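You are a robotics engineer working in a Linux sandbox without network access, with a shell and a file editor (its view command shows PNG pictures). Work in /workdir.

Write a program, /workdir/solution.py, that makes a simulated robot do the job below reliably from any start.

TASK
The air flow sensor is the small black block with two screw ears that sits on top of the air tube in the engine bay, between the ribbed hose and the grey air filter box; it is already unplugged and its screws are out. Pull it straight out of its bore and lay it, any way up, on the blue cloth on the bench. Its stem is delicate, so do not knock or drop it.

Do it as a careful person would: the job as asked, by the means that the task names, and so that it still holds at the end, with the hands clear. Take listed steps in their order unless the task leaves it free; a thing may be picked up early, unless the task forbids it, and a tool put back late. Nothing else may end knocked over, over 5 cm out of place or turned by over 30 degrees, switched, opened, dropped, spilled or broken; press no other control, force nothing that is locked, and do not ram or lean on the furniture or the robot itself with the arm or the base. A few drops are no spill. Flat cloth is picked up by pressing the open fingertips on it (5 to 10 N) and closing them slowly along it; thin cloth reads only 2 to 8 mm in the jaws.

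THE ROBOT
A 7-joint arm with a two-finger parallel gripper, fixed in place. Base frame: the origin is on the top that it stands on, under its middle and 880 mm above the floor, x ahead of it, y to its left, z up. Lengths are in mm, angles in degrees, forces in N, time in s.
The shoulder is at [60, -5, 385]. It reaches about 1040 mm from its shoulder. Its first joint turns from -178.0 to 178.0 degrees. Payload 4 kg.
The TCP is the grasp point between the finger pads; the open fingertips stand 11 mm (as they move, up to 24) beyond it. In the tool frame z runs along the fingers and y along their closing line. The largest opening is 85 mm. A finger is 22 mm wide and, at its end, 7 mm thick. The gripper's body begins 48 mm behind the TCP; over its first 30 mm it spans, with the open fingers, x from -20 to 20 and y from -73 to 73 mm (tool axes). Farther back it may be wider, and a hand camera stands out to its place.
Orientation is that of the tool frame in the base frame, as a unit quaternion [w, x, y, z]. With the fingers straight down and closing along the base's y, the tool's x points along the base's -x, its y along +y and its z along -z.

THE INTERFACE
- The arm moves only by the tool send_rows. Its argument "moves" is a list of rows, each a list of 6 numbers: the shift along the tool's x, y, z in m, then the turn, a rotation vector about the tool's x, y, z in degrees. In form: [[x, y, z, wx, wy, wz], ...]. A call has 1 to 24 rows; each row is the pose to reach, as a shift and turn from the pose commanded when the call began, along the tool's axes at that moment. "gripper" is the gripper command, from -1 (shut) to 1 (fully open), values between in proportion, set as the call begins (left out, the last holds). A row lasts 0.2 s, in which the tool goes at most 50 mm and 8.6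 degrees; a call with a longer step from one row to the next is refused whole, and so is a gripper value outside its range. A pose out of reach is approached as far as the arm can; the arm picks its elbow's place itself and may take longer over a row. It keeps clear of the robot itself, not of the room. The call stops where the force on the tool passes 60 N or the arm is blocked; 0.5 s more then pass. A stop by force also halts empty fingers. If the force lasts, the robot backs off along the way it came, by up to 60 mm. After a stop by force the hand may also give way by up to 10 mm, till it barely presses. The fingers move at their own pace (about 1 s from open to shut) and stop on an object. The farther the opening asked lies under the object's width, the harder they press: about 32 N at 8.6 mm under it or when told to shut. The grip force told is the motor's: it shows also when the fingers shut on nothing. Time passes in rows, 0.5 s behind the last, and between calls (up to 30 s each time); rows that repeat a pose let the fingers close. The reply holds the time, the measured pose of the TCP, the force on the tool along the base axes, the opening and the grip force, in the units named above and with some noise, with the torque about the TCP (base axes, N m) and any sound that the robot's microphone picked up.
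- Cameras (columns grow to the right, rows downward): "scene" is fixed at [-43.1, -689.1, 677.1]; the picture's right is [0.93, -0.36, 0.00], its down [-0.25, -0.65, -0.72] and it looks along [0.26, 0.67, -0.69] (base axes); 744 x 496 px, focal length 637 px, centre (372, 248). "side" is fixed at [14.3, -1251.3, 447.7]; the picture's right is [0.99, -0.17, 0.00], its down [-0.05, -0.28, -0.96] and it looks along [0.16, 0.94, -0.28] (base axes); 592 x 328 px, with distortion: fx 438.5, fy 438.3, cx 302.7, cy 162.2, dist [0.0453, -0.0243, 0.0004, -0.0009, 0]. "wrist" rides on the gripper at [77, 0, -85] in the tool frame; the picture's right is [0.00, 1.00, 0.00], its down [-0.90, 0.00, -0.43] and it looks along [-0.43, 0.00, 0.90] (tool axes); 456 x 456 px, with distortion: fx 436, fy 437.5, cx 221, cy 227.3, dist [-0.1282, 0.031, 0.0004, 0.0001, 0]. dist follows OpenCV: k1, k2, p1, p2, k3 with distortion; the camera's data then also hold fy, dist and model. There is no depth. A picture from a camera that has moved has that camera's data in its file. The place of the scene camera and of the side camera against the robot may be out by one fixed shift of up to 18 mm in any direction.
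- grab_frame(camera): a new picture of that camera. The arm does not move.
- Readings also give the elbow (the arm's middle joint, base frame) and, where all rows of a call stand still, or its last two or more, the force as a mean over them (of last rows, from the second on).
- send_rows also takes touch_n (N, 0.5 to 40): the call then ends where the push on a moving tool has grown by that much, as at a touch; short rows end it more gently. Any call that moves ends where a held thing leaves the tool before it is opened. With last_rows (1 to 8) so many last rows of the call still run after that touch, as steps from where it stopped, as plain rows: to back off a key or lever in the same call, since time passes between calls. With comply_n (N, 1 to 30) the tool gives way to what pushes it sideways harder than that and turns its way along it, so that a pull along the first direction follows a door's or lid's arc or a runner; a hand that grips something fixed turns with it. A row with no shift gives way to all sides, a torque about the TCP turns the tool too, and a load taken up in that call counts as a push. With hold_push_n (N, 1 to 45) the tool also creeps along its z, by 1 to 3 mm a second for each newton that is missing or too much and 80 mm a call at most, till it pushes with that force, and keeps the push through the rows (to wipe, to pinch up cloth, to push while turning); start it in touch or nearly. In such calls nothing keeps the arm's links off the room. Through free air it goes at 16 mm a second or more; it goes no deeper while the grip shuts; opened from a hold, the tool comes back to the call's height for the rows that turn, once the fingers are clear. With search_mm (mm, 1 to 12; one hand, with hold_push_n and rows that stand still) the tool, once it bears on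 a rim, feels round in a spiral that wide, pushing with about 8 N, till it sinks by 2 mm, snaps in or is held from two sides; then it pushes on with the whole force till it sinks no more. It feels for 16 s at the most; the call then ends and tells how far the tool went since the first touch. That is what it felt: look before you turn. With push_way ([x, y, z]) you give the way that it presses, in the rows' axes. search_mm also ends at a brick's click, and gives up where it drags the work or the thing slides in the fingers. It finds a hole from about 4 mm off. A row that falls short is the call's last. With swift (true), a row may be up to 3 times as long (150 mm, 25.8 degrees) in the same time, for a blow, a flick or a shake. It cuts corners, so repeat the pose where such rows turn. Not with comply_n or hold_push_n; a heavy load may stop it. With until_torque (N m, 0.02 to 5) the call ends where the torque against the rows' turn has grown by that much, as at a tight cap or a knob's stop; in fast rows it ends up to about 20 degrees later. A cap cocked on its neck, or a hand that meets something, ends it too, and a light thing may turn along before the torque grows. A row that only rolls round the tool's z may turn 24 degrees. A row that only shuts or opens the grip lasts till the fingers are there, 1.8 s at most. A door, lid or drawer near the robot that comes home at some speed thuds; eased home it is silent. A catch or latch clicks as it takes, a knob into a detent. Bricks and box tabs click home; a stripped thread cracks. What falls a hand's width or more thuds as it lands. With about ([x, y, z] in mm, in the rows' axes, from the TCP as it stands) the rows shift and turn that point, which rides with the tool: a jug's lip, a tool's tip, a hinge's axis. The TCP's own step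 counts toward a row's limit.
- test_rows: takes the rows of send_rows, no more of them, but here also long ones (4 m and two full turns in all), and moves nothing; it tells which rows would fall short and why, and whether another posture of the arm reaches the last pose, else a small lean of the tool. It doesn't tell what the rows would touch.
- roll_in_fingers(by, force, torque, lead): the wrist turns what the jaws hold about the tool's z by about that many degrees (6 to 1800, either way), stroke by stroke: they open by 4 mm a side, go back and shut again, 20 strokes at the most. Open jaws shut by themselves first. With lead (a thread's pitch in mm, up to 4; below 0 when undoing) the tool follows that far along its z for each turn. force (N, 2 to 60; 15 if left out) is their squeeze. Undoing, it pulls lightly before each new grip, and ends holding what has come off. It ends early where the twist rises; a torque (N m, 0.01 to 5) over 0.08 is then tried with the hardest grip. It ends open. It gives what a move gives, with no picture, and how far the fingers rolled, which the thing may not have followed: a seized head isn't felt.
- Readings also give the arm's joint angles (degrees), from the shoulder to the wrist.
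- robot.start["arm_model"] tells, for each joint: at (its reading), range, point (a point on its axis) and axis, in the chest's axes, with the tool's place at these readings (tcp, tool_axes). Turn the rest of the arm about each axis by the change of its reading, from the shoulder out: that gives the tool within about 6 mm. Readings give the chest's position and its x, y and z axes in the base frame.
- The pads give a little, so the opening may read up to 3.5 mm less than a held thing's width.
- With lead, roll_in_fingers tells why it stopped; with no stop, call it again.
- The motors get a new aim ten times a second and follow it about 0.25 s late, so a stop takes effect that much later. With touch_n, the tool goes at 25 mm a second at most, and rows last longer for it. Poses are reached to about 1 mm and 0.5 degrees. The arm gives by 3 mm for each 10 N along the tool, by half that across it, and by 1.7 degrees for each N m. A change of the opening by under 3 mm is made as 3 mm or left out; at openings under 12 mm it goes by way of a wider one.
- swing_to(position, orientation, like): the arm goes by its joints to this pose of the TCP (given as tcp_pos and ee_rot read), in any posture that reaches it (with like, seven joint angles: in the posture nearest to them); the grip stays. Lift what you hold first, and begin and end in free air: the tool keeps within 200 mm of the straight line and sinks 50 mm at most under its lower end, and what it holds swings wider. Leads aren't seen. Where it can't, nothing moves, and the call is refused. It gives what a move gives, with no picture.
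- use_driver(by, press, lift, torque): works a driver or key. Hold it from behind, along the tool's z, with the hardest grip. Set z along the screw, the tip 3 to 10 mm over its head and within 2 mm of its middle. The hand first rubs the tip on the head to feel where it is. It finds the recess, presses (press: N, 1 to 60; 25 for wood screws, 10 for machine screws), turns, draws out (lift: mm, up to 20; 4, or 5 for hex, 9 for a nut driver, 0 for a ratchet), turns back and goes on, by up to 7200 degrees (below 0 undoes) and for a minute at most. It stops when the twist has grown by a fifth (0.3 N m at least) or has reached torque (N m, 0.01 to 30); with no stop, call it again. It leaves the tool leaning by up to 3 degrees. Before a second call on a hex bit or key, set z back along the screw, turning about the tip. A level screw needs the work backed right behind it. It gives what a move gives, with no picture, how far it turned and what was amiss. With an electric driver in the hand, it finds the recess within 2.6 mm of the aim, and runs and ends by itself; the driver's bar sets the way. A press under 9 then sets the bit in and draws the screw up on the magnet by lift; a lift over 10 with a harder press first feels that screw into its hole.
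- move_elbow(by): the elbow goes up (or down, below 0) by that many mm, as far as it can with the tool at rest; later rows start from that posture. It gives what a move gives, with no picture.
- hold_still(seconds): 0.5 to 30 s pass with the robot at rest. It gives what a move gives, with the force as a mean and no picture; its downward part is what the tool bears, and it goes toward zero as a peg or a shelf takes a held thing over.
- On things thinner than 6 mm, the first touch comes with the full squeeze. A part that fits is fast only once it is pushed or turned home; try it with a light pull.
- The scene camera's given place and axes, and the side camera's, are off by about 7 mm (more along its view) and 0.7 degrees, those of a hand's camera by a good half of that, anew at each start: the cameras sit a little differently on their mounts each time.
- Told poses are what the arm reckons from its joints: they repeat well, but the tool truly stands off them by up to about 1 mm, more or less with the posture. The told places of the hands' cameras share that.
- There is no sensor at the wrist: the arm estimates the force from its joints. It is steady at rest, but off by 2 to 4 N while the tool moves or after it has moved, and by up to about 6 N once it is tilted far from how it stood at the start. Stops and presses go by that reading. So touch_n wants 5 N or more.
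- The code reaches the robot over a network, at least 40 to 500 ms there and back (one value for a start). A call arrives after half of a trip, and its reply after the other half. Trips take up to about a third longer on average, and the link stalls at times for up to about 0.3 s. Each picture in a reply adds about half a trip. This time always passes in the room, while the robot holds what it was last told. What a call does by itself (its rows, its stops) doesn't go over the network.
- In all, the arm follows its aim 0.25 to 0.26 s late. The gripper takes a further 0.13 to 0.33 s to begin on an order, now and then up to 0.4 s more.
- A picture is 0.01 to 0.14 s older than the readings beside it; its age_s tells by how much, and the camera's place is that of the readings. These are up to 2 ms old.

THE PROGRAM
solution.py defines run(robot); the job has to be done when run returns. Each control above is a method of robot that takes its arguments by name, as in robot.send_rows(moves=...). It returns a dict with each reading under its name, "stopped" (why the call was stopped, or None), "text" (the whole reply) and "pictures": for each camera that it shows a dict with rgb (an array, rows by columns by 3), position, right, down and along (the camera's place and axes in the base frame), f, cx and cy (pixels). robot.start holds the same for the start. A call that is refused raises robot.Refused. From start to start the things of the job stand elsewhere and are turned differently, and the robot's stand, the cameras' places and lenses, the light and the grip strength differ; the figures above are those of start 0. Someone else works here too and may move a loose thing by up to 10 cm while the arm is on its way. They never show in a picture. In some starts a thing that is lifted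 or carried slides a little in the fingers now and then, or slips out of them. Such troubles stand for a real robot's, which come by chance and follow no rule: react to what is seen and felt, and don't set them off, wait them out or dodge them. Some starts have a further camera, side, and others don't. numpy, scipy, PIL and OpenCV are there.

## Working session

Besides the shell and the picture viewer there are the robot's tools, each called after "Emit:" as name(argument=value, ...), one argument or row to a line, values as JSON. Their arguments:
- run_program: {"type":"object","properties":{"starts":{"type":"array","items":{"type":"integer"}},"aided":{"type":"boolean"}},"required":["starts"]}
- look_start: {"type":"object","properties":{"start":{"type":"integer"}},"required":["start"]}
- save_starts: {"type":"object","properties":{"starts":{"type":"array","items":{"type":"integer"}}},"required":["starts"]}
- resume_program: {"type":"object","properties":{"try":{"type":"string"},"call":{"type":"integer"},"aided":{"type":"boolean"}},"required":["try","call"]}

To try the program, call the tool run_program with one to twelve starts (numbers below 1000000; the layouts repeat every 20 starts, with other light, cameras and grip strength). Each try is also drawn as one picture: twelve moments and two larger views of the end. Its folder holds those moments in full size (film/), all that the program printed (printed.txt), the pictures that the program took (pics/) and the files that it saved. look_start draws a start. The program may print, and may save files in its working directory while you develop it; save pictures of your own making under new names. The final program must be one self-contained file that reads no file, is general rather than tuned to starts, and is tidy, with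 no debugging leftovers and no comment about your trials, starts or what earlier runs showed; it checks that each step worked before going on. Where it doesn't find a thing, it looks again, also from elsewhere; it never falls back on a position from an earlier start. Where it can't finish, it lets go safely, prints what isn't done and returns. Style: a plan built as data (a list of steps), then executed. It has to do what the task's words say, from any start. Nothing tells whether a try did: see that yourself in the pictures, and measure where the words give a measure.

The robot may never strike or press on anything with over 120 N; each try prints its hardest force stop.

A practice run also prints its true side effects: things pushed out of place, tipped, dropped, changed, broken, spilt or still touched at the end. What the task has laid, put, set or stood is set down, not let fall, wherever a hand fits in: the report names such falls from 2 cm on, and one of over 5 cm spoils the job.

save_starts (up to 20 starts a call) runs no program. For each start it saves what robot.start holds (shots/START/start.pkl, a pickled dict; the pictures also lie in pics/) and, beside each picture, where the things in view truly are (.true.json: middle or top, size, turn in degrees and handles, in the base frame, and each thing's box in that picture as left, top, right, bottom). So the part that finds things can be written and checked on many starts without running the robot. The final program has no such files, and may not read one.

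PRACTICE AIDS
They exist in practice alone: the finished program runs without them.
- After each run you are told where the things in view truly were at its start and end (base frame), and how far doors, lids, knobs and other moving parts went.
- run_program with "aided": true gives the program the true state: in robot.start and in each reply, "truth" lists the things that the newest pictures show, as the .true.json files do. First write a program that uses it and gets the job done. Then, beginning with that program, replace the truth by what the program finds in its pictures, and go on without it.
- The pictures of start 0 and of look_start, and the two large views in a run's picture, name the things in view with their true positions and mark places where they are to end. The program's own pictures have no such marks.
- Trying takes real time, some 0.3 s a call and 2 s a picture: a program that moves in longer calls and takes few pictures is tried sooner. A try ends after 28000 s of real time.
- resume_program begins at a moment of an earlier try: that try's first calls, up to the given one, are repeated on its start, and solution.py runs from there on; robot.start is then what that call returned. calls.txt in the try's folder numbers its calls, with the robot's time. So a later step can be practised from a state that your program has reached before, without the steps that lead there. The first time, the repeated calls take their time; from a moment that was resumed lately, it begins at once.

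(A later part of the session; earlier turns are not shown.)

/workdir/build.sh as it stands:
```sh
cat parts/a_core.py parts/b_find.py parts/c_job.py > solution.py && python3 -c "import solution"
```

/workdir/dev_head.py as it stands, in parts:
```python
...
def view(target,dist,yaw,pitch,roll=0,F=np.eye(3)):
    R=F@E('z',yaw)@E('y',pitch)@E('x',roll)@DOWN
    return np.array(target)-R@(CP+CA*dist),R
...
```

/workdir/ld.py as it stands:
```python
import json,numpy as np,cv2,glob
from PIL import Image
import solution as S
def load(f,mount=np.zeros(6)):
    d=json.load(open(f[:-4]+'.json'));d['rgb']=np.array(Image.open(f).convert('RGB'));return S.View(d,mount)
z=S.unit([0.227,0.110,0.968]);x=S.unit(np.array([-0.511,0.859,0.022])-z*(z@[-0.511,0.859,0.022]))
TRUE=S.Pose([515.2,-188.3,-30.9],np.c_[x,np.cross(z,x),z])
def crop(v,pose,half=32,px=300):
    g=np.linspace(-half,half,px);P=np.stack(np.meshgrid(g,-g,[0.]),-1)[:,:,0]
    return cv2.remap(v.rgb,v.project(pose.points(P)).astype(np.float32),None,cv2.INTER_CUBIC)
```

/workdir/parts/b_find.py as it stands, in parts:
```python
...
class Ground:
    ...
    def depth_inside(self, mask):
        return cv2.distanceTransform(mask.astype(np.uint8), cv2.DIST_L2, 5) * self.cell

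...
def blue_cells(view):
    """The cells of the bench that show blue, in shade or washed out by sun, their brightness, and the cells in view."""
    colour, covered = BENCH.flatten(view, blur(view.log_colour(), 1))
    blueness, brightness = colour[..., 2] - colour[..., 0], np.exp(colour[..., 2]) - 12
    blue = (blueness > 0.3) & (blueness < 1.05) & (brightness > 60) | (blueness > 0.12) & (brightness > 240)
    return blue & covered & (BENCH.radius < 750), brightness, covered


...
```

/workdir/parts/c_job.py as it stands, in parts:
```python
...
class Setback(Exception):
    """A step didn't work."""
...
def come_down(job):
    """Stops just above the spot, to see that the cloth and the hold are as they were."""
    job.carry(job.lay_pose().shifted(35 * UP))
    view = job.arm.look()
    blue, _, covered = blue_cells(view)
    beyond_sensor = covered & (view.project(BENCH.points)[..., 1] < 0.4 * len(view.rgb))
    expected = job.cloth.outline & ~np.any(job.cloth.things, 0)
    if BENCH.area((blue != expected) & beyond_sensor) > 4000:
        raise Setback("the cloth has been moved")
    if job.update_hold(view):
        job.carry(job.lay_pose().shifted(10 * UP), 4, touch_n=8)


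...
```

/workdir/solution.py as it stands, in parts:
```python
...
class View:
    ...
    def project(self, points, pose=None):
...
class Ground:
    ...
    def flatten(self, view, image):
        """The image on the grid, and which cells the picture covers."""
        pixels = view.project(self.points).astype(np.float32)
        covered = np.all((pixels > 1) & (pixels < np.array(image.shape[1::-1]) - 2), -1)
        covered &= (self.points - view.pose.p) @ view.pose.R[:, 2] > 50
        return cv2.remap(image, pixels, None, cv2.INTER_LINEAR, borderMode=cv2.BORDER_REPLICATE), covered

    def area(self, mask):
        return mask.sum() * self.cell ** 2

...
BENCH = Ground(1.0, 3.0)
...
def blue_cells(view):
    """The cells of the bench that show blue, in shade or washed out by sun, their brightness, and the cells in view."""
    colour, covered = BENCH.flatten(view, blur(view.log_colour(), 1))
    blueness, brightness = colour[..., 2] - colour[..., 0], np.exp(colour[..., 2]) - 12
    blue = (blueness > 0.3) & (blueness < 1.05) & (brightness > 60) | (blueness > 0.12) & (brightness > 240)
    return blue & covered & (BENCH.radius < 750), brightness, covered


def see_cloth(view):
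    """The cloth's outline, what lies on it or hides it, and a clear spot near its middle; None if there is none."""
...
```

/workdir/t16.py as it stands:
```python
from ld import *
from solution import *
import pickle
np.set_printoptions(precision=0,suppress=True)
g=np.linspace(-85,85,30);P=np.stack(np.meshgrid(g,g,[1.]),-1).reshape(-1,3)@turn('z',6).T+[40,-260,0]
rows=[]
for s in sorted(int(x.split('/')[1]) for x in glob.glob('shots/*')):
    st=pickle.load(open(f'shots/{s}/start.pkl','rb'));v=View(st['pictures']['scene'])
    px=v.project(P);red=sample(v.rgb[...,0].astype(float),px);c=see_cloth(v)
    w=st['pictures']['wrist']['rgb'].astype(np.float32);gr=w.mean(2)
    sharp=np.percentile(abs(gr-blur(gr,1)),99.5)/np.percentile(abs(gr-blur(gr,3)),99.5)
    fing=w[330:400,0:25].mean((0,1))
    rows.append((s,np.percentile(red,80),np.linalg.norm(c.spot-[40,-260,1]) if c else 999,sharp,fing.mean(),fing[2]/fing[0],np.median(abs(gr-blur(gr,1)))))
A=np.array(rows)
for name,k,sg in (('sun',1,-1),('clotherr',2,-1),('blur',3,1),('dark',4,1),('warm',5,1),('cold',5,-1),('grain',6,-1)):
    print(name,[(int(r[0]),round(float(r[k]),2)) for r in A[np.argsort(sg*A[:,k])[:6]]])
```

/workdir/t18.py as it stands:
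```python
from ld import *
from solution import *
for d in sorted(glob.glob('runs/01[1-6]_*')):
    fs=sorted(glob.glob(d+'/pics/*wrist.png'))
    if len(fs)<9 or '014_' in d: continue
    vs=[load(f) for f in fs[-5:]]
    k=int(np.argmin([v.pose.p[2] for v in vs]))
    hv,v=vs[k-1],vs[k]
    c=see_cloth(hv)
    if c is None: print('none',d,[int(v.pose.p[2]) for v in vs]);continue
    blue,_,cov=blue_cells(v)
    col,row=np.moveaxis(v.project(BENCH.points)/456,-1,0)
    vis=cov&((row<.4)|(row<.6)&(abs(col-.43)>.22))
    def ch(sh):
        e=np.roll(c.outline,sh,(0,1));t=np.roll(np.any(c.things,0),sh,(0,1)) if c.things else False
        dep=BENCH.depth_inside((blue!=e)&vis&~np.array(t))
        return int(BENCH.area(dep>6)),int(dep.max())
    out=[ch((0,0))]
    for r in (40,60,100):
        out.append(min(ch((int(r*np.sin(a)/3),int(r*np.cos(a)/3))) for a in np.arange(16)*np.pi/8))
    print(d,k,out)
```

View /workdir/pics/cd.png

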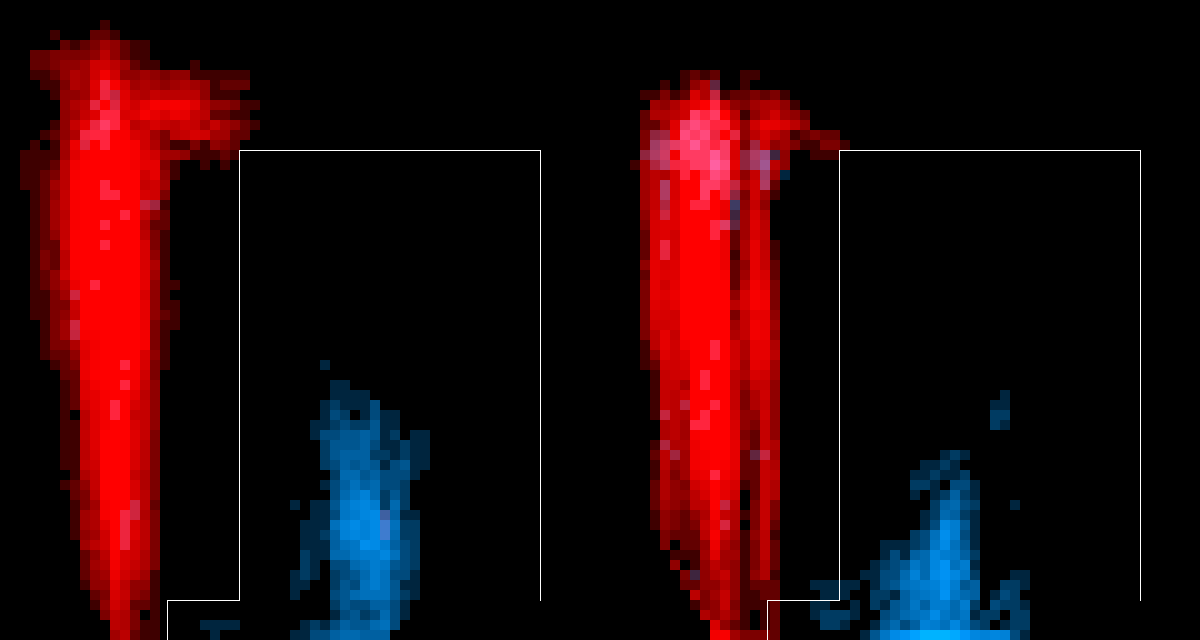

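```bash
cd /workdir && python3 - <<'E'
p='parts/b_find.py';s=open(p).read()
old="    blue = (blueness > 0.3) & (blueness < 1.05) & (brightness > 60) | (blueness > 0.12) & (brightness > 240)\n"
new="    blue = (blueness > np.interp(brightness, [190, 250], [0.3, 0.13])) & (blueness < 1.05) & (brightness > 60)\n"
assert old in s;open(p,'w').write(s.replace(old,new))
E
sh build.sh; sed -i 's/k=int(np.argmin(\[v.pose.p\[2\] for v in vs\]))/k=3/' t18.py; sed -i 's/hv,v=vs\[k-1\],vs\[k\]/hv,v=vs[2],vs[3]/' t18.py; python3 t18.py; python3 t16.py | head -2
```

```text
runs/011_start1000 3 [(0, 6), (810, 16), (801, 16), (792, 16)]
runs/011_start1014 3 [(0, 3), (1197, 18), (1170, 18), (1179, 18)]
none runs/011_start1015 [359, 359, 359, 359, 360]
runs/011_start1016 3 [(0, 6), (1080, 16), (1107, 16), (1413, 16)]
runs/011_start1017 3 [(0, 6), (1449, 19), (1602, 19), (1764, 19)]
runs/011_start1019 3 [(0, 3), (1773, 21), (1755, 21), (1953, 21)]
runs/011_start1021 3 [(0, 3), (1584, 19), (1575, 19), (1602, 19)]
runs/011_start1022 3 [(0, 6), (1197, 17), (1215, 17), (1476, 17)]
runs/011_start1023 3 [(0, 4), (1107, 16), (1089, 16), (1377, 16)]
runs/011_start1025 3 [(0, 4), (1728, 21), (1728, 21), (1800, 21)]
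runs/011_start1026 3 [(0, 3), (1251, 18), (1224, 18), (1278, 18)]
runs/011_start44 3 [(0, 3), (900, 15), (891, 15), (846, 15)]
runs/015_start1015 3 [(0, 3), (864, 17), (864, 17), (864, 17)]
runs/015_start126 3 [(0, 3), (1701, 18), (1692, 18), (1962, 18)]
runs/015_start130 3 [(0, 3), (2007, 18), (2214, 22), (2223, 22)]
runs/016_start120 3 [(0, 3), (1062, 19), (1044, 19), (1026, 19)]
runs/016_start129 3 [(0, 3), (1368, 18), (1350, 18), (1548, 18)]
runs/016_start136 3 [(0, 3), (1485, 18), (1440, 18), (1521, 18)]
runs/016_start2023 3 [(0, 3), (1377, 18), (1359, 18), (1575, 18)]
runs/016_start2024 3 [(0, 3), (1098, 15), (1062, 15), (1044, 15)]
runs/016_start7340 3 [(0, 3), (162, 9), (162, 9), (351, 9)]
runs/016_start7357 3 [(0, 3), (1260, 21), (1278, 21), (1260, 21)]
sun [(7340, 199.55), (3, 156.64), (2017, 148.89), (1015, 147.78), (7343, 147.06), (2001, 140.13)]
clotherr [(2036, 42.06), (136, 41.88), (2023, 41.01), (12, 40.79), (2006, 36.4), (139, 34.93)]
```

```bash
cd /workdir && cat > t19.py <<'E'
from ld import *
from solution import *
d='runs/016_start7340/pics/'
ims=[]
for f in ('038_wrist','039_scene','041_wrist','050_wrist'):
    v=load(d+f+'.png')
    blue,br,cov=blue_cells(v);c=see_cloth(v)
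    im=BENCH.flatten(v,v.rgb)[0].copy()
    print(f,c.spot,c.room,[BENCH.area(t) for t in c.things])
    m=np.stack([np.any(c.things,0)*255+blue*0,c.outline*120,blue*255],-1).astype(np.uint8)
    ims.append(np.vstack([cv2.resize(x[140:260,220:340],(360,360),interpolation=0) for x in (im,m)]))
Image.fromarray(np.hstack(ims)).save('pics/cd.png')
E
python3 t19.py
```

```text
038_wrist [  41. -259.    1.] 82.13489 [np.float64(873.0)]
039_scene [  41. -247.    1.] 98.95349 []
041_wrist [ 101. -301.    1.] 43.162796 [np.float64(5517.0)]
050_wrist [   5. -217.    1.] 50.98139 [np.float64(1494.0)]
```

View /workdir/pics/cd.png

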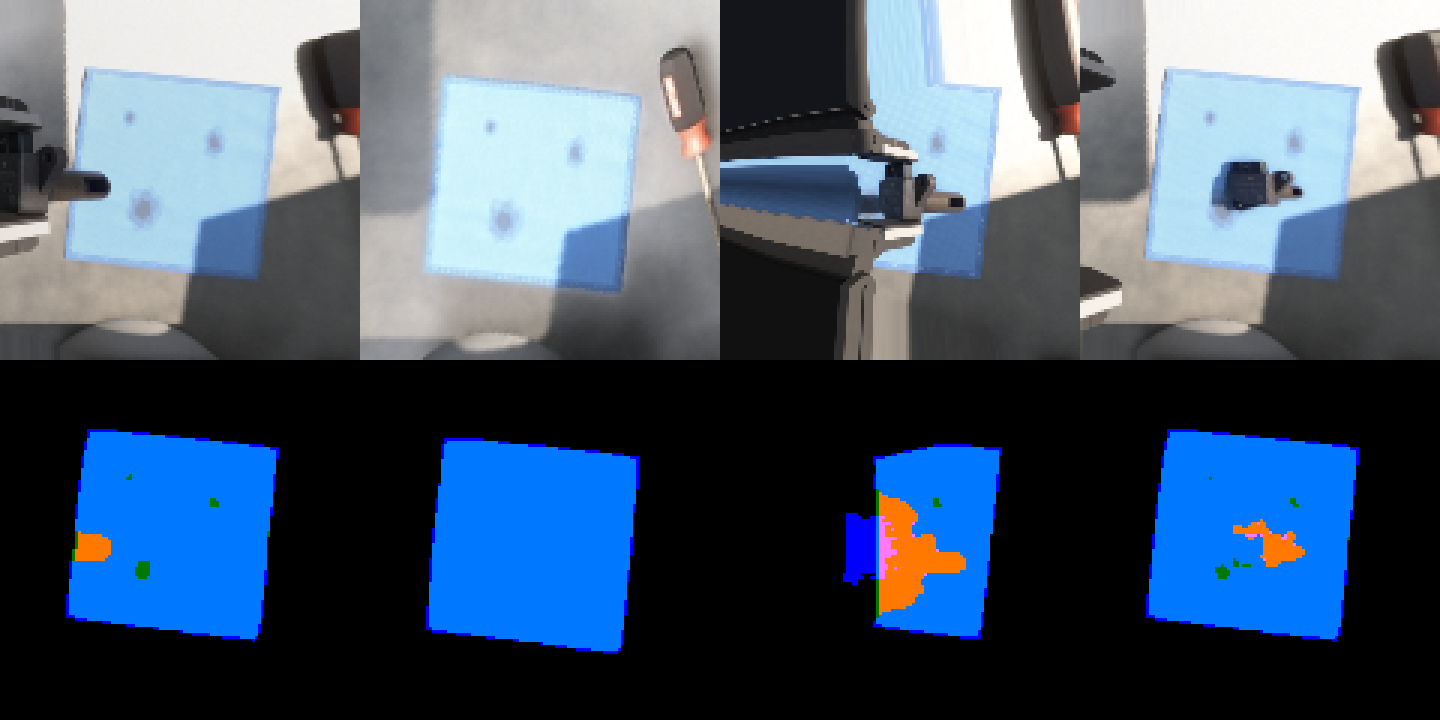

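```bash
cd /workdir && cat > t21.py <<'E'
from ld import *
from solution import *
A=[]
for d in sorted(glob.glob('runs/0*')):
    fs=sorted(glob.glob(d+'/pics/*wrist.png'))
    try: pr=open(d+'/printed.txt').read()
    except: continue
    if 'The sensor lies on the cloth' not in pr or len(fs)<8: continue
    c=see_cloth(load(fs[-1]))
    A.append([int(BENCH.area(t)) for t in c.things] if c else None)
print(A)
E
python3 t21.py
sed -i 's/(blueness < 1.05) & (brightness > 60)/(blueness < 1.05) \& (brightness > 85)/' parts/b_find.py && sh build.sh && python3 t21.py && python3 t16.py | sed -n 2p
python3 - <<'E'
p='/workdir/parts/c_job.py';s=open(p).read()
old=s[s.index("    beyond_sensor = covered"):s.index('        raise Setback("the cloth has been moved")')]
new='''    across, down = np.moveaxis(view.project(BENCH.points) / len(view.rgb), -1, 0)
    past_hand = covered & ((down < 0.4) | (down < 0.6) & (abs(across - 0.43) > 0.22))
    changed = (blue != job.cloth.outline) & past_hand & ~np.any(job.cloth.things, 0)
    if BENCH.depth_inside(changed).max() > 11:
'''
open(p,'w').write(s.replace(old,new))
E
sh build.sh; python3 t18.py; grep -n "def come_down" -A 16 solution.py
```

```text
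[[2430], [2637], [2403], [1962], [2439], [2583], [2763], [2664], [2610], [2781], [2691], [2493], [2736], [2520], [2241], [2520], [1962], [2610], [2853], [2421], [2565], [2529], [2457], [2169], [2484], [3204], [2610], [1863], [2520], [1971], [2376], [1494], [2385], [2646], [2331], [2943]]
[[2547], [2781], [2466], [2250], [2538], [2745], [2916], [2763], [2808], [2817], [2808], [2601], [2799], [2673], [2367], [2664], [2466], [2718], [2880], [2502], [2664], [2718], [2529], [2484], [2646], [3213], [2736], [2466], [2682], [2268], [2511], [2925], [2538], [2727], [2448], [3096]]
clotherr [(136, 47.17), (2036, 42.06), (2023, 41.01), (12, 40.79), (2006, 36.4), (139, 34.93)]
runs/011_start1000 3 [(0, 6), (810, 16), (801, 16), (792, 16)]
runs/011_start1014 3 [(0, 3), (1197, 18), (1170, 18), (1179, 18)]
none runs/011_start1015 [359, 359, 359, 359, 360]
runs/011_start1016 3 [(0, 6), (1080, 16), (1107, 16), (1413, 16)]
runs/011_start1017 3 [(0, 6), (1449, 19), (1602, 19), (1764, 19)]
runs/011_start1019 3 [(0, 3), (1773, 21), (1755, 21), (1953, 21)]
runs/011_start1021 3 [(0, 3), (1584, 19), (1575, 19), (1602, 19)]
runs/011_start1022 3 [(0, 6), (1197, 17), (1215, 17), (1476, 17)]
runs/011_start1023 3 [(0, 4), (1107, 16), (1089, 16), (1377, 16)]
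runs/011_start1025 3 [(0, 4), (1728, 21), (1728, 21), (1800, 21)]
runs/011_start1026 3 [(0, 3), (1251, 18), (1224, 18), (1278, 18)]
runs/011_start44 3 [(0, 3), (900, 15), (891, 15), (846, 15)]
runs/015_start1015 3 [(0, 3), (864, 17), (864, 17), (864, 17)]
runs/015_start126 3 [(0, 3), (1701, 18), (1692, 18), (1962, 18)]
runs/015_start130 3 [(0, 3), (2007, 18), (2214, 22), (2223, 22)]
runs/016_start120 3 [(0, 3), (1062, 19), (1044, 19), (1026, 19)]
runs/016_start129 3 [(0, 3), (1368, 18), (1350, 18), (1548, 18)]
runs/016_start136 3 [(0, 3), (1485, 18), (1440, 18), (1521, 18)]
runs/016_start2023 3 [(0, 3), (1377, 18), (1359, 18), (1575, 18)]
runs/016_start2024 3 [(0, 3), (1098, 15), (1062, 15), (1044, 15)]
runs/016_start7340 3 [(0, 3), (162, 9), (162, 9), (351, 9)]
runs/016_start7357 3 [(0, 3), (1260, 21), (1278, 21), (1260, 21)]
721:def come_down(job):
722-    """Stops just above the spot, to see that the cloth and the hold are as they were."""
723-    job.carry(job.lay_pose().shifted(35 * UP))
724-    view = job.arm.look()
725-    blue, _, covered = blue_cells(view)
726-    across, down = np.moveaxis(view.project(BENCH.points) / len(view.rgb), -1, 0)
727-    past_hand = covered & ((down < 0.4) | (down < 0.6) & (abs(across - 0.43) > 0.22))
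728-    changed = (blue != job.cloth.outline) & past_hand & ~np.any(job.cloth.things, 0)
729-    if BENCH.depth_inside(changed).max() > 11:
730-        raise Setback("the cloth has been moved")
731-    if job.update_hold(view):
732-        job.carry(job.lay_pose().shifted(10 * UP), 4, touch_n=8)
733-
734-
735-def touch_down(job):
736-    """Creeps down till the cloth bears the sensor; a touch at an unexpected height has to repeat itself."""
737-    arm, expected, last = job.arm, job.lay_pose().p[2], np.inf
```

```bash
cd /workdir && python3 - <<'E'
p='/workdir/parts/c_job.py';s=open(p).read()
old='''    changed = (blue != job.cloth.outline) & past_hand & ~np.any(job.cloth.things, 0)
'''
new='''    near = np.linalg.norm(BENCH.points - job.cloth.spot, axis=-1) < 200
    changed = (blue != job.cloth.outline) & past_hand & near & ~np.any(job.cloth.things, 0)
'''
assert old in s
open(p,'w').write(s.replace(old,new))
E
sh build.sh; cp solution.py good_solution.py; cat parts/z_faults.py >> solution.py; python3 -c "import solution"
```

```text
(no output)
```

Emit:
run_program(
  starts=[1],
  aided=true,
)

```text
start 1: the program ran to its end; ended at 129 s after 48 calls; force stops 0; side effects: none; picture: runs/018_start1/film.png
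truly, at the start (base frame, mm): air flow sensor middle [509.0, -192.0, -61.0], turned -59.0 degrees; shop cloth middle [40.0, -260.0, 1.0], its own corners [[-69.0, -172.0, 1.0], [-48.0, -369.0, 1.0], [150.0, -349.0, 3.0], [129.0, -150.0, 1.0]], 100% lying open; pliers middle [138.0, -527.0, 8.0], turned 80.0 degrees; torch middle [20.0, -607.0, 22.0], turned -78.0 degrees; cross-head screwdriver middle [-58.0, -595.0, 13.0], turned -82.0 degrees; cross-head screwdriver middle [219.0, -250.0, 13.0], turned -104.0 degrees
truly, at the end (base frame, mm): air flow sensor middle [47.0, -266.0, 16.0], turned 144.0 degrees; shop cloth middle [40.0, -260.0, 1.0], its own corners [[-69.0, -172.0, 1.0], [-48.0, -369.0, 1.0], [150.0, -349.0, 3.0], [129.0, -150.0, 1.0]], 100% lying open; cross-head screwdriver middle [-58.0, -595.0, 13.0], turned -82.0 degrees; torch middle [20.0, -607.0, 22.0], turned -78.0 degrees; cross-head screwdriver middle [219.0, -250.0, 13.0], turned -104.0 degrees; pliers middle [138.0, -527.0, 8.0], turned 80.0 degrees
truly, parts that move: spray button slides from 0 (shut) to 3 (open) mm: -0 at the start, -0 to -0 on the way, -0 at the end; plug latch turns from 0 (shut) to 9 (open) degrees: -0 at the start, -0 to -0 on the way, -0 at the end
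CASE cloth
Could not bring it down: the cloth has been moved.
The sensor lies on the cloth and the hand is clear.
```

```bash
cd /workdir && sh build.sh && cmp solution.py good_solution.py && echo restored; python3 -m pyflakes solution.py 2>&1 | head; python3 - <<'E'
import re,ast
s=open('/workdir/solution.py').read()
t=ast.parse(s)
names=set()
for n in ast.walk(t):
    if isinstance(n,(ast.FunctionDef,ast.ClassDef)): names.add(n.name)
    if isinstance(n,ast.Name) and isinstance(n.ctx,ast.Store): names.add(n.id)
    if isinstance(n,ast.alias): names.add(n.asname or n.name)
    if isinstance(n,ast.Attribute) and isinstance(n.ctx,ast.Store): names.add(n.attr)
print([n for n in names if len(re.findall(r'\b'+n+r'\b',s))<2])
print(max(map(len,s.splitlines())),len(s.splitlines()))
E
```

```text
restored
python3.13: No module named pyflakes
['run', '__matmul__']
127 829
```

Emit:
run_program(
  starts=[50300,61421,72542,83663,94784,105905,217026,328147,439268,550389,661410,772531],
)

```text
start 50300: the program ran to its end; ended at 94 s after 36 calls; force stops 0; side effects: none; picture: runs/019_start50300/film.png
truly, at the start (base frame, mm): air flow sensor middle [509.0, -192.0, -61.0], turned -59.0 degrees; shop cloth middle [40.0, -260.0, 1.0], its own corners [[-69.0, -172.0, 1.0], [-48.0, -369.0, 1.0], [150.0, -349.0, 3.0], [129.0, -150.0, 1.0]], 100% lying open; plug latch middle [555.0, -126.0, -59.0], turned to -0.0 degrees (shut 0.0, open 9.0); sensor wiring plug middle [548.0, -130.0, -63.0], turned -79.0 degrees; spray button middle [625.0, -393.0, 138.0], slid to -0.0 (shut 0.0, open 3.0); sensor wire middle [587.0, -136.0, -81.0]; sensor wire middle [587.0, -137.0, -81.0]; sensor wire middle [588.0, -135.0, -81.0]; sensor cleaner can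 middle [625.0, -393.0, 37.0], turned -133.0 degrees; cross-head screw middle [210.0, -30.0, 23.0], turned -90.0 degrees; cross-head screw middle [210.0, 10.0, 23.0], turned -90.0 degrees; steel parts dish middle [210.0, -10.0, 21.0], turned -90.0 degrees; oil filler cap middle [675.0, 170.0, -30.0], turned -90.0 degrees; fuse box lid middle [649.0, -388.0, -75.0], turned -90.0 degrees
truly, at the end (base frame, mm): air flow sensor middle [48.0, -261.0, 16.0], turned 145.0 degrees; shop cloth middle [40.0, -260.0, 1.0], its own corners [[-69.0, -171.0, 1.0], [-48.0, -369.0, 1.0], [150.0, -349.0, 3.0], [129.0, -150.0, 1.0]], 100% lying open; cross-head screwdriver middle [219.0, -278.0, 13.0], turned -104.0 degrees; pliers middle [138.0, -555.0, 8.0], turned 80.0 degrees
truly, parts that move: plug latch turns from 0 (shut) to 9 (open) degrees: -0 at the start, -0 to -0 on the way, -0 at the end; spray button slides from 0 (shut) to 3 (open) mm: -0 at the start, -0 to -0 on the way, -0 at the end
The sensor lies on the cloth and the hand is clear.

start 61421: the program ran to its end; ended at 101 s after 35 calls; force stops 0; side effects: none; picture: runs/019_start61421/film.png
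truly, at the start (base frame, mm): air flow sensor middle [509.0, -192.0, -61.0], turned -59.0 degrees; shop cloth middle [40.0, -260.0, 1.0], its own corners [[-69.0, -172.0, 1.0], [-48.0, -369.0, 1.0], [150.0, -349.0, 3.0], [129.0, -150.0, 1.0]], 100% lying open; spray button middle [625.0, -393.0, 138.0], slid to -0.0 (shut 0.0, open 3.0); plug latch middle [555.0, -126.0, -59.0], turned to -0.0 degrees (shut 0.0, open 9.0); sensor wiring plug middle [548.0, -130.0, -63.0], turned -79.0 degrees; sensor cleaner can middle [625.0, -393.0, 37.0], turned -133.0 degrees; sensor wire middle [587.0, -137.0, -81.0]; sensor wire middle [587.0, -136.0, -81.0]; sensor wire middle [588.0, -135.0, -81.0]; steel parts dish middle [210.0, -10.0, 21.0], turned -90.0 degrees; fuse box lid middle [649.0, -388.0, -75.0], turned -90.0 degrees
truly, at the end (base frame, mm): air flow sensor middle [49.0, -266.0, 16.0], turned 144.0 degrees; shop cloth middle [40.0, -260.0, 1.0], its own corners [[-69.0, -172.0, 1.0], [-48.0, -369.0, 1.0], [150.0, -349.0, 3.0], [129.0, -150.0, 1.0]], 100% lying open; cross-head screwdriver middle [-58.0, -595.0, 13.0], turned -82.0 degrees; torch middle [20.0, -607.0, 22.0], turned -78.0 degrees; cross-head screwdriver middle [219.0, -250.0, 13.0], turned -104.0 degrees; pliers middle [138.0, -527.0, 8.0], turned 80.0 degrees
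truly, parts that move: spray button slides from 0 (shut) to 3 (open) mm: -0 at the start, -0 to -0 on the way, -0 at the end; plug latch turns from 0 (shut) to 9 (open) degrees: -0 at the start, -0 to -0 on the way, -0 at the end
The sensor lies on the cloth and the hand is clear.

start 72542: the program ran to its end; ended at 89 s after 36 calls; force stops 0; side effects: none; picture: runs/019_start72542/film.png
truly, at the start (base frame, mm): air flow sensor middle [509.0, -192.0, -61.0], turned -59.0 degrees; shop cloth middle [40.0, -260.0, 1.0], its own corners [[-69.0, -172.0, 1.0], [-48.0, -369.0, 1.0], [150.0, -349.0, 3.0], [129.0, -150.0, 1.0]], 100% lying open; cross-head screwdriver middle [219.0, -436.0, 13.0], turned -104.0 degrees; spray button middle [625.0, -393.0, 138.0], slid to -0.0 (shut 0.0, open 3.0); sensor cleaner can middle [625.0, -393.0, 37.0], turned -133.0 degrees; fuse box lid middle [649.0, -388.0, -75.0], turned -90.0 degrees; sensor wiring plug middle [548.0, -130.0, -63.0], turned -79.0 degrees
truly, at the end (base frame, mm): air flow sensor middle [48.0, -263.0, 16.0], turned 143.0 degrees; shop cloth middle [40.0, -260.0, 1.0], its own corners [[-69.0, -172.0, 1.0], [-48.0, -369.0, 1.0], [150.0, -349.0, 3.0], [129.0, -150.0, 1.0]], 100% lying open; cross-head screwdriver middle [219.0, -436.0, 13.0], turned -104.0 degrees
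truly, parts that move: spray button slides from 0 (shut) to 3 (open) mm: -0 at the start, -0 to -0 on the way, -0 at the end; plug latch turns from 0 (shut) to 9 (open) degrees: -0 at the start, -0 to -0 on the way, -0 at the end
The sensor lies on the cloth and the hand is clear.

start 83663: the program ran to its end; ended at 92 s after 37 calls; force stops 0; side effects: none; picture: runs/019_start83663/film.png
truly, at the start (base frame, mm): air flow sensor middle [509.0, -192.0, -61.0], turned -59.0 degrees; shop cloth middle [40.0, -260.0, 1.0], its own corners [[-69.0, -172.0, 1.0], [-48.0, -369.0, 1.0], [150.0, -349.0, 3.0], [129.0, -150.0, 1.0]], 100% lying open; spray button middle [625.0, -393.0, 138.0], slid to -0.0 (shut 0.0, open 3.0); cross-head screw middle [210.0, -30.0, 23.0], turned -90.0 degrees; plug latch middle [555.0, -126.0, -59.0], turned to -0.0 degrees (shut 0.0, open 9.0); sensor wiring plug middle [548.0, -130.0, -63.0], turned -79.0 degrees; steel parts dish middle [210.0, -10.0, 21.0], turned -90.0 degrees; cross-head screwdriver middle [219.0, -356.0, 13.0], turned -104.0 degrees; sensor cleaner can middle [625.0, -393.0, 37.0], turned -133.0 degrees; cross-head screw middle [210.0, 10.0, 23.0], turned -90.0 degrees; sensor wire middle [587.0, -137.0, -81.0]; sensor wire middle [587.0, -136.0, -81.0]; sensor wire middle [588.0, -135.0, -81.0]; fuse box lid middle [649.0, -388.0, -75.0], turned -90.0 degrees
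truly, at the end (base frame, mm): air flow sensor middle [45.0, -262.0, 16.0], turned 144.0 degrees; shop cloth middle [40.0, -260.0, 1.0], its own corners [[-69.0, -171.0, 1.0], [-48.0, -369.0, 1.0], [150.0, -349.0, 3.0], [129.0, -150.0, 1.0]], 100% lying open; cross-head screwdriver middle [219.0, -356.0, 13.0], turned -104.0 degrees
truly, parts that move: spray button slides from 0 (shut) to 3 (open) mm: -0 at the start, -0 to -0 on the way, -0 at the end; plug latch turns from 0 (shut) to 9 (open) degrees: -0 at the start, -0 to -0 on the way, -0 at the end
The sensor lies on the cloth and the hand is clear.

start 94784: the program ran to its end; ended at 86 s after 36 calls; force stops 0; side effects: none; picture: runs/019_start94784/film.png
truly, at the start (base frame, mm): air flow sensor middle [509.0, -192.0, -61.0], turned -59.0 degrees; shop cloth middle [40.0, -260.0, 1.0], its own corners [[-69.0, -172.0, 1.0], [-48.0, -369.0, 1.0], [150.0, -349.0, 3.0], [129.0, -150.0, 1.0]], 100% lying open; plug latch middle [555.0, -126.0, -59.0], turned to -0.0 degrees (shut 0.0, open 9.0); sensor wiring plug middle [548.0, -130.0, -63.0], turned -79.0 degrees; spray button middle [625.0, -393.0, 138.0], slid to -0.0 (shut 0.0, open 3.0); sensor wire middle [588.0, -135.0, -81.0]; sensor wire middle [587.0, -136.0, -81.0]; sensor wire middle [587.0, -137.0, -81.0]; cross-head screw middle [210.0, 10.0, 23.0], turned -90.0 degrees; steel parts dish middle [210.0, -10.0, 21.0], turned -90.0 degrees; oil filler cap middle [675.0, 170.0, -30.0], turned -90.0 degrees; sensor cleaner can middle [625.0, -393.0, 37.0], turned -133.0 degrees
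truly, at the end (base frame, mm): air flow sensor middle [44.0, -262.0, 16.0], turned 144.0 degrees; shop cloth middle [40.0, -260.0, 1.0], its own corners [[-69.0, -172.0, 1.0], [-48.0, -369.0, 1.0], [150.0, -349.0, 3.0], [129.0, -150.0, 1.0]], 100% lying open; cross-head screwdriver middle [-58.0, -577.0, 13.0], turned -82.0 degrees; torch middle [20.0, -589.0, 22.0], turned -78.0 degrees; cross-head screwdriver middle [219.0, -232.0, 13.0], turned -104.0 degrees; pliers middle [138.0, -509.0, 8.0], turned 80.0 degrees
truly, parts that move: plug latch turns from 0 (shut) to 9 (open) degrees: -0 at the start, -0 to -0 on the way, -0 at the end; spray button slides from 0 (shut) to 3 (open) mm: -0 at the start, -0 to -0 on the way, -0 at the end
The sensor lies on the cloth and the hand is clear.

start 105905: the program ran to its end; ended at 98 s after 37 calls; force stops 0; side effects: none; picture: runs/019_start105905/film.png
truly, at the start (base frame, mm): air flow sensor middle [509.0, -192.0, -61.0], turned -59.0 degrees; shop cloth middle [40.0, -260.0, 1.0], its own corners [[-69.0, -172.0, 1.0], [-48.0, -369.0, 1.0], [150.0, -349.0, 3.0], [129.0, -150.0, 1.0]], 100% lying open; spray button middle [625.0, -392.0, 138.0], slid to -0.0 (shut 0.0, open 3.0); sensor cleaner can middle [625.0, -393.0, 37.0], turned -133.0 degrees; plug latch middle [555.0, -126.0, -59.0], turned to -0.0 degrees (shut 0.0, open 9.0); sensor wiring plug middle [548.0, -130.0, -63.0], turned -79.0 degrees; sensor wire middle [587.0, -137.0, -81.0]; sensor wire middle [587.0, -136.0, -81.0]; sensor wire middle [588.0, -134.0, -81.0]; fuse box lid middle [649.0, -388.0, -75.0], turned -90.0 degrees; cross-head screwdriver middle [219.0, -282.0, 13.0], turned -104.0 degrees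; cross-head screw middle [210.0, -30.0, 23.0], turned -90.0 degrees; steel parts dish middle [210.0, -10.0, 21.0], turned -90.0 degrees; cross-head screw middle [210.0, 10.0, 23.0], turned -90.0 degrees
truly, at the end (base frame, mm): air flow sensor middle [48.0, -262.0, 16.0], turned 144.0 degrees; shop cloth middle [40.0, -260.0, 1.0], its own corners [[-69.0, -172.0, 1.0], [-48.0, -369.0, 1.0], [150.0, -349.0, 3.0], [129.0, -150.0, 1.0]], 100% lying open; cross-head screwdriver middle [-58.0, -627.0, 13.0], turned -82.0 degrees; cross-head screwdriver middle [219.0, -282.0, 13.0], turned -104.0 degrees; torch middle [20.0, -639.0, 22.0], turned -78.0 degrees; pliers middle [138.0, -559.0, 8.0], turned 80.0 degrees
truly, parts that move: spray button slides from 0 (shut) to 3 (open) mm: -0 at the start, -0 to -0 on the way, -0 at the end; plug latch turns from 0 (shut) to 9 (open) degrees: -0 at the start, -0 to -0 on the way, -0 at the end
The sensor lies on the cloth and the hand is clear.

start 217026: the program ran to its end; ended at 91 s after 37 calls; force stops 0; side effects: none; picture: runs/019_start217026/film.png
truly, at the start (base frame, mm): air flow sensor middle [509.0, -192.0, -61.0], turned -59.0 degrees; shop cloth middle [40.0, -260.0, 1.0], its own corners [[-69.0, -172.0, 1.0], [-48.0, -369.0, 1.0], [150.0, -349.0, 3.0], [129.0, -150.0, 1.0]], 100% lying open; cross-head screwdriver middle [219.0, -377.0, 13.0], turned -104.0 degrees; pliers middle [138.0, -654.0, 8.0], turned 80.0 degrees; spray can cap middle [250.0, -800.0, 25.0], turned -90.0 degrees; torch middle [20.0, -734.0, 22.0], turned -78.0 degrees; spray button middle [625.0, -392.0, 138.0], slid to -0.0 (shut 0.0, open 3.0)
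truly, at the end (base frame, mm): air flow sensor middle [56.0, -266.0, 16.0], turned 147.0 degrees; shop cloth middle [40.0, -260.0, 1.0], its own corners [[-68.0, -171.0, 1.0], [-47.0, -369.0, 1.0], [150.0, -349.0, 3.0], [129.0, -150.0, 1.0]], 100% lying open; cross-head screwdriver middle [219.0, -377.0, 13.0], turned -104.0 degrees
truly, parts that move: spray button slides from 0 (shut) to 3 (open) mm: -0 at the start, -0 to -0 on the way, -0 at the end; plug latch turns from 0 (shut) to 9 (open) degrees: -0 at the start, -0 to -0 on the way, -0 at the end
The sensor lies on the cloth and the hand is clear.

start 328147: the program ran to its end; ended at 89 s after 36 calls; force stops 0; side effects: none; picture: runs/019_start328147/film.png
truly, at the start (base frame, mm): air flow sensor middle [509.0, -192.0, -61.0], turned -59.0 degrees; shop cloth middle [40.0, -260.0, 1.0], its own corners [[-69.0, -172.0, 1.0], [-48.0, -369.0, 1.0], [150.0, -349.0, 3.0], [129.0, -150.0, 1.0]], 100% lying open; plug latch middle [555.0, -126.0, -59.0], turned to -0.0 degrees (shut 0.0, open 9.0); sensor wiring plug middle [548.0, -130.0, -63.0], turned -79.0 degrees; sensor wire middle [588.0, -135.0, -81.0]; sensor wire middle [587.0, -136.0, -81.0]; sensor wire middle [587.0, -137.0, -81.0]; oil filler cap middle [675.0, 170.0, -30.0], turned -90.0 degrees; steel parts dish middle [210.0, -10.0, 21.0], turned -90.0 degrees; spray button middle [625.0, -393.0, 138.0], slid to -0.0 (shut 0.0, open 3.0); sensor cleaner can middle [625.0, -393.0, 37.0], turned -133.0 degrees
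truly, at the end (base frame, mm): air flow sensor middle [47.0, -263.0, 16.0], turned 145.0 degrees; shop cloth middle [41.0, -259.0, 1.0], its own corners [[-68.0, -170.0, 1.0], [-47.0, -368.0, 1.0], [150.0, -348.0, 3.0], [130.0, -150.0, 1.0]], 100% lying open; cross-head screwdriver middle [219.0, -425.0, 13.0], turned -104.0 degrees
truly, parts that move: plug latch turns from 0 (shut) to 9 (open) degrees: -0 at the start, -0 to -0 on the way, -0 at the end; spray button slides from 0 (shut) to 3 (open) mm: -0 at the start, -0 to -0 on the way, -0 at the end
The sensor lies on the cloth and the hand is clear.

start 439268: the program ran to its end; ended at 91 s after 40 calls; force stops 0; side effects: none; picture: runs/019_start439268/film.png
truly, at the start (base frame, mm): air flow sensor middle [509.0, -192.0, -61.0], turned -59.0 degrees; shop cloth middle [40.0, -260.0, 1.0], its own corners [[-69.0, -172.0, 1.0], [-48.0, -369.0, 1.0], [150.0, -349.0, 3.0], [129.0, -150.0, 1.0]], 100% lying open; spray button middle [625.0, -393.0, 138.0], slid to -0.0 (shut 0.0, open 3.0); sensor cleaner can middle [625.0, -393.0, 37.0], turned -133.0 degrees; cross-head screwdriver middle [219.0, -252.0, 13.0], turned -104.0 degrees; fuse box lid middle [649.0, -388.0, -75.0], turned -90.0 degrees; sensor wiring plug middle [548.0, -130.0, -63.0], turned -79.0 degrees; plug latch middle [555.0, -126.0, -59.0], turned to -0.0 degrees (shut 0.0, open 9.0); sensor wire middle [587.0, -137.0, -81.0]; sensor wire middle [587.0, -136.0, -81.0]; sensor wire middle [588.0, -135.0, -81.0]; pliers middle [138.0, -529.0, 8.0], turned 80.0 degrees; steel parts dish middle [210.0, -10.0, 21.0], turned -90.0 degrees
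truly, at the end (base frame, mm): air flow sensor middle [48.0, -262.0, 16.0], turned 144.0 degrees; shop cloth middle [40.0, -260.0, 1.0], its own corners [[-69.0, -172.0, 1.0], [-48.0, -369.0, 1.0], [150.0, -349.0, 3.0], [129.0, -150.0, 1.0]], 100% lying open; torch middle [20.0, -609.0, 22.0], turned -78.0 degrees; cross-head screwdriver middle [219.0, -252.0, 13.0], turned -104.0 degrees; pliers middle [138.0, -529.0, 8.0], turned 80.0 degrees
truly, parts that move: spray button slides from 0 (shut) to 3 (open) mm: -0 at the start, -0 to -0 on the way, -0 at the end; plug latch turns from 0 (shut) to 9 (open) degrees: -0 at the start, -0 to -0 on the way, -0 at the end
The sensor lies on the cloth and the hand is clear.

start 550389: the program ran to its end; ended at 87 s after 36 calls; force stops 0; side effects: none; picture: runs/019_start550389/film.png
truly, at the start (base frame, mm): air flow sensor middle [509.0, -192.0, -61.0], turned -59.0 degrees; shop cloth middle [40.0, -260.0, 1.0], its own corners [[-69.0, -172.0, 1.0], [-48.0, -369.0, 1.0], [150.0, -349.0, 3.0], [129.0, -150.0, 1.0]], 100% lying open; spray button middle [625.0, -393.0, 138.0], slid to -0.0 (shut 0.0, open 3.0); sensor cleaner can middle [625.0, -393.0, 37.0], turned -133.0 degrees; cross-head screwdriver middle [219.0, -357.0, 13.0], turned -104.0 degrees; fuse box lid middle [649.0, -388.0, -75.0], turned -90.0 degrees; plug latch middle [555.0, -126.0, -59.0], turned to -0.0 degrees (shut 0.0, open 9.0); sensor wiring plug middle [548.0, -130.0, -63.0], turned -79.0 degrees; sensor wire middle [587.0, -137.0, -81.0]; sensor wire middle [587.0, -136.0, -81.0]; sensor wire middle [588.0, -135.0, -81.0]
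truly, at the end (base frame, mm): air flow sensor middle [55.0, -264.0, 16.0], turned 145.0 degrees; shop cloth middle [40.0, -260.0, 1.0], its own corners [[-69.0, -172.0, 1.0], [-48.0, -369.0, 1.0], [150.0, -349.0, 3.0], [129.0, -150.0, 1.0]], 100% lying open; cross-head screwdriver middle [219.0, -357.0, 13.0], turned -104.0 degrees
truly, parts that move: spray button slides from 0 (shut) to 3 (open) mm: -0 at the start, -0 to -0 on the way, -0 at the end; plug latch turns from 0 (shut) to 9 (open) degrees: -0 at the start, -0 to -0 on the way, -0 at the end
The sensor lies on the cloth and the hand is clear.

start 661410: the program ran to its end; ended at 98 s after 38 calls; force stops 0; side effects: none; picture: runs/019_start661410/film.png
truly, at the start (base frame, mm): air flow sensor middle [509.0, -192.0, -61.0], turned -59.0 degrees; shop cloth middle [40.0, -260.0, 1.0], its own corners [[-69.0, -172.0, 1.0], [-48.0, -369.0, 1.0], [150.0, -349.0, 3.0], [129.0, -150.0, 1.0]], 100% lying open; plug latch middle [555.0, -126.0, -59.0], turned to -0.0 degrees (shut 0.0, open 9.0); sensor wiring plug middle [548.0, -130.0, -63.0], turned -79.0 degrees; sensor wire middle [587.0, -137.0, -81.0]; sensor wire middle [587.0, -136.0, -81.0]; sensor wire middle [588.0, -135.0, -81.0]; sensor cleaner can middle [625.0, -393.0, 37.0], turned -133.0 degrees; fuse box lid middle [649.0, -388.0, -75.0], turned -90.0 degrees; oil filler cap middle [675.0, 170.0, -30.0], turned -90.0 degrees; steel parts dish middle [210.0, -10.0, 21.0], turned -90.0 degrees
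truly, at the end (base frame, mm): air flow sensor middle [51.0, -267.0, 16.0], turned 145.0 degrees; shop cloth middle [40.0, -260.0, 1.0], its own corners [[-69.0, -172.0, 1.0], [-48.0, -369.0, 1.0], [150.0, -349.0, 3.0], [129.0, -150.0, 1.0]], 100% lying open; cross-head screwdriver middle [219.0, -405.0, 13.0], turned -104.0 degrees
truly, parts that move: plug latch turns from 0 (shut) to 9 (open) degrees: -0 at the start, -0 to -0 on the way, -0 at the end
The sensor lies on the cloth and the hand is clear.

start 772531: the program ran to its end; ended at 89 s after 36 calls; force stops 0; side effects: none; picture: runs/019_start772531/film.png
truly, at the start (base frame, mm): air flow sensor middle [509.0, -192.0, -61.0], turned -59.0 degrees; shop cloth middle [40.0, -260.0, 1.0], its own corners [[-69.0, -172.0, 1.0], [-48.0, -369.0, 1.0], [150.0, -349.0, 3.0], [129.0, -150.0, 1.0]], 100% lying open; cross-head screwdriver middle [219.0, -430.0, 13.0], turned -104.0 degrees; spray button middle [625.0, -393.0, 138.0], slid to -0.0 (shut 0.0, open 3.0); sensor cleaner can middle [625.0, -393.0, 37.0], turned -133.0 degrees; cross-head screw middle [210.0, -30.0, 23.0], turned -90.0 degrees; pliers middle [138.0, -707.0, 8.0], turned 80.0 degrees; steel parts dish middle [210.0, -10.0, 21.0], turned -90.0 degrees; cross-head screw middle [210.0, 10.0, 23.0], turned -90.0 degrees
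truly, at the end (base frame, mm): air flow sensor middle [54.0, -267.0, 16.0], turned 145.0 degrees; shop cloth middle [40.0, -260.0, 1.0], its own corners [[-69.0, -172.0, 1.0], [-48.0, -369.0, 1.0], [150.0, -349.0, 3.0], [129.0, -150.0, 1.0]], 100% lying open; cross-head screwdriver middle [219.0, -430.0, 13.0], turned -104.0 degrees
truly, parts that move: spray button slides from 0 (shut) to 3 (open) mm: -0 at the start, -0 to -0 on the way, -0 at the end; plug latch turns from 0 (shut) to 9 (open) degrees: -0 at the start, -0 to -0 on the way, -0 at the end
The sensor lies on the cloth and the hand is clear.
```

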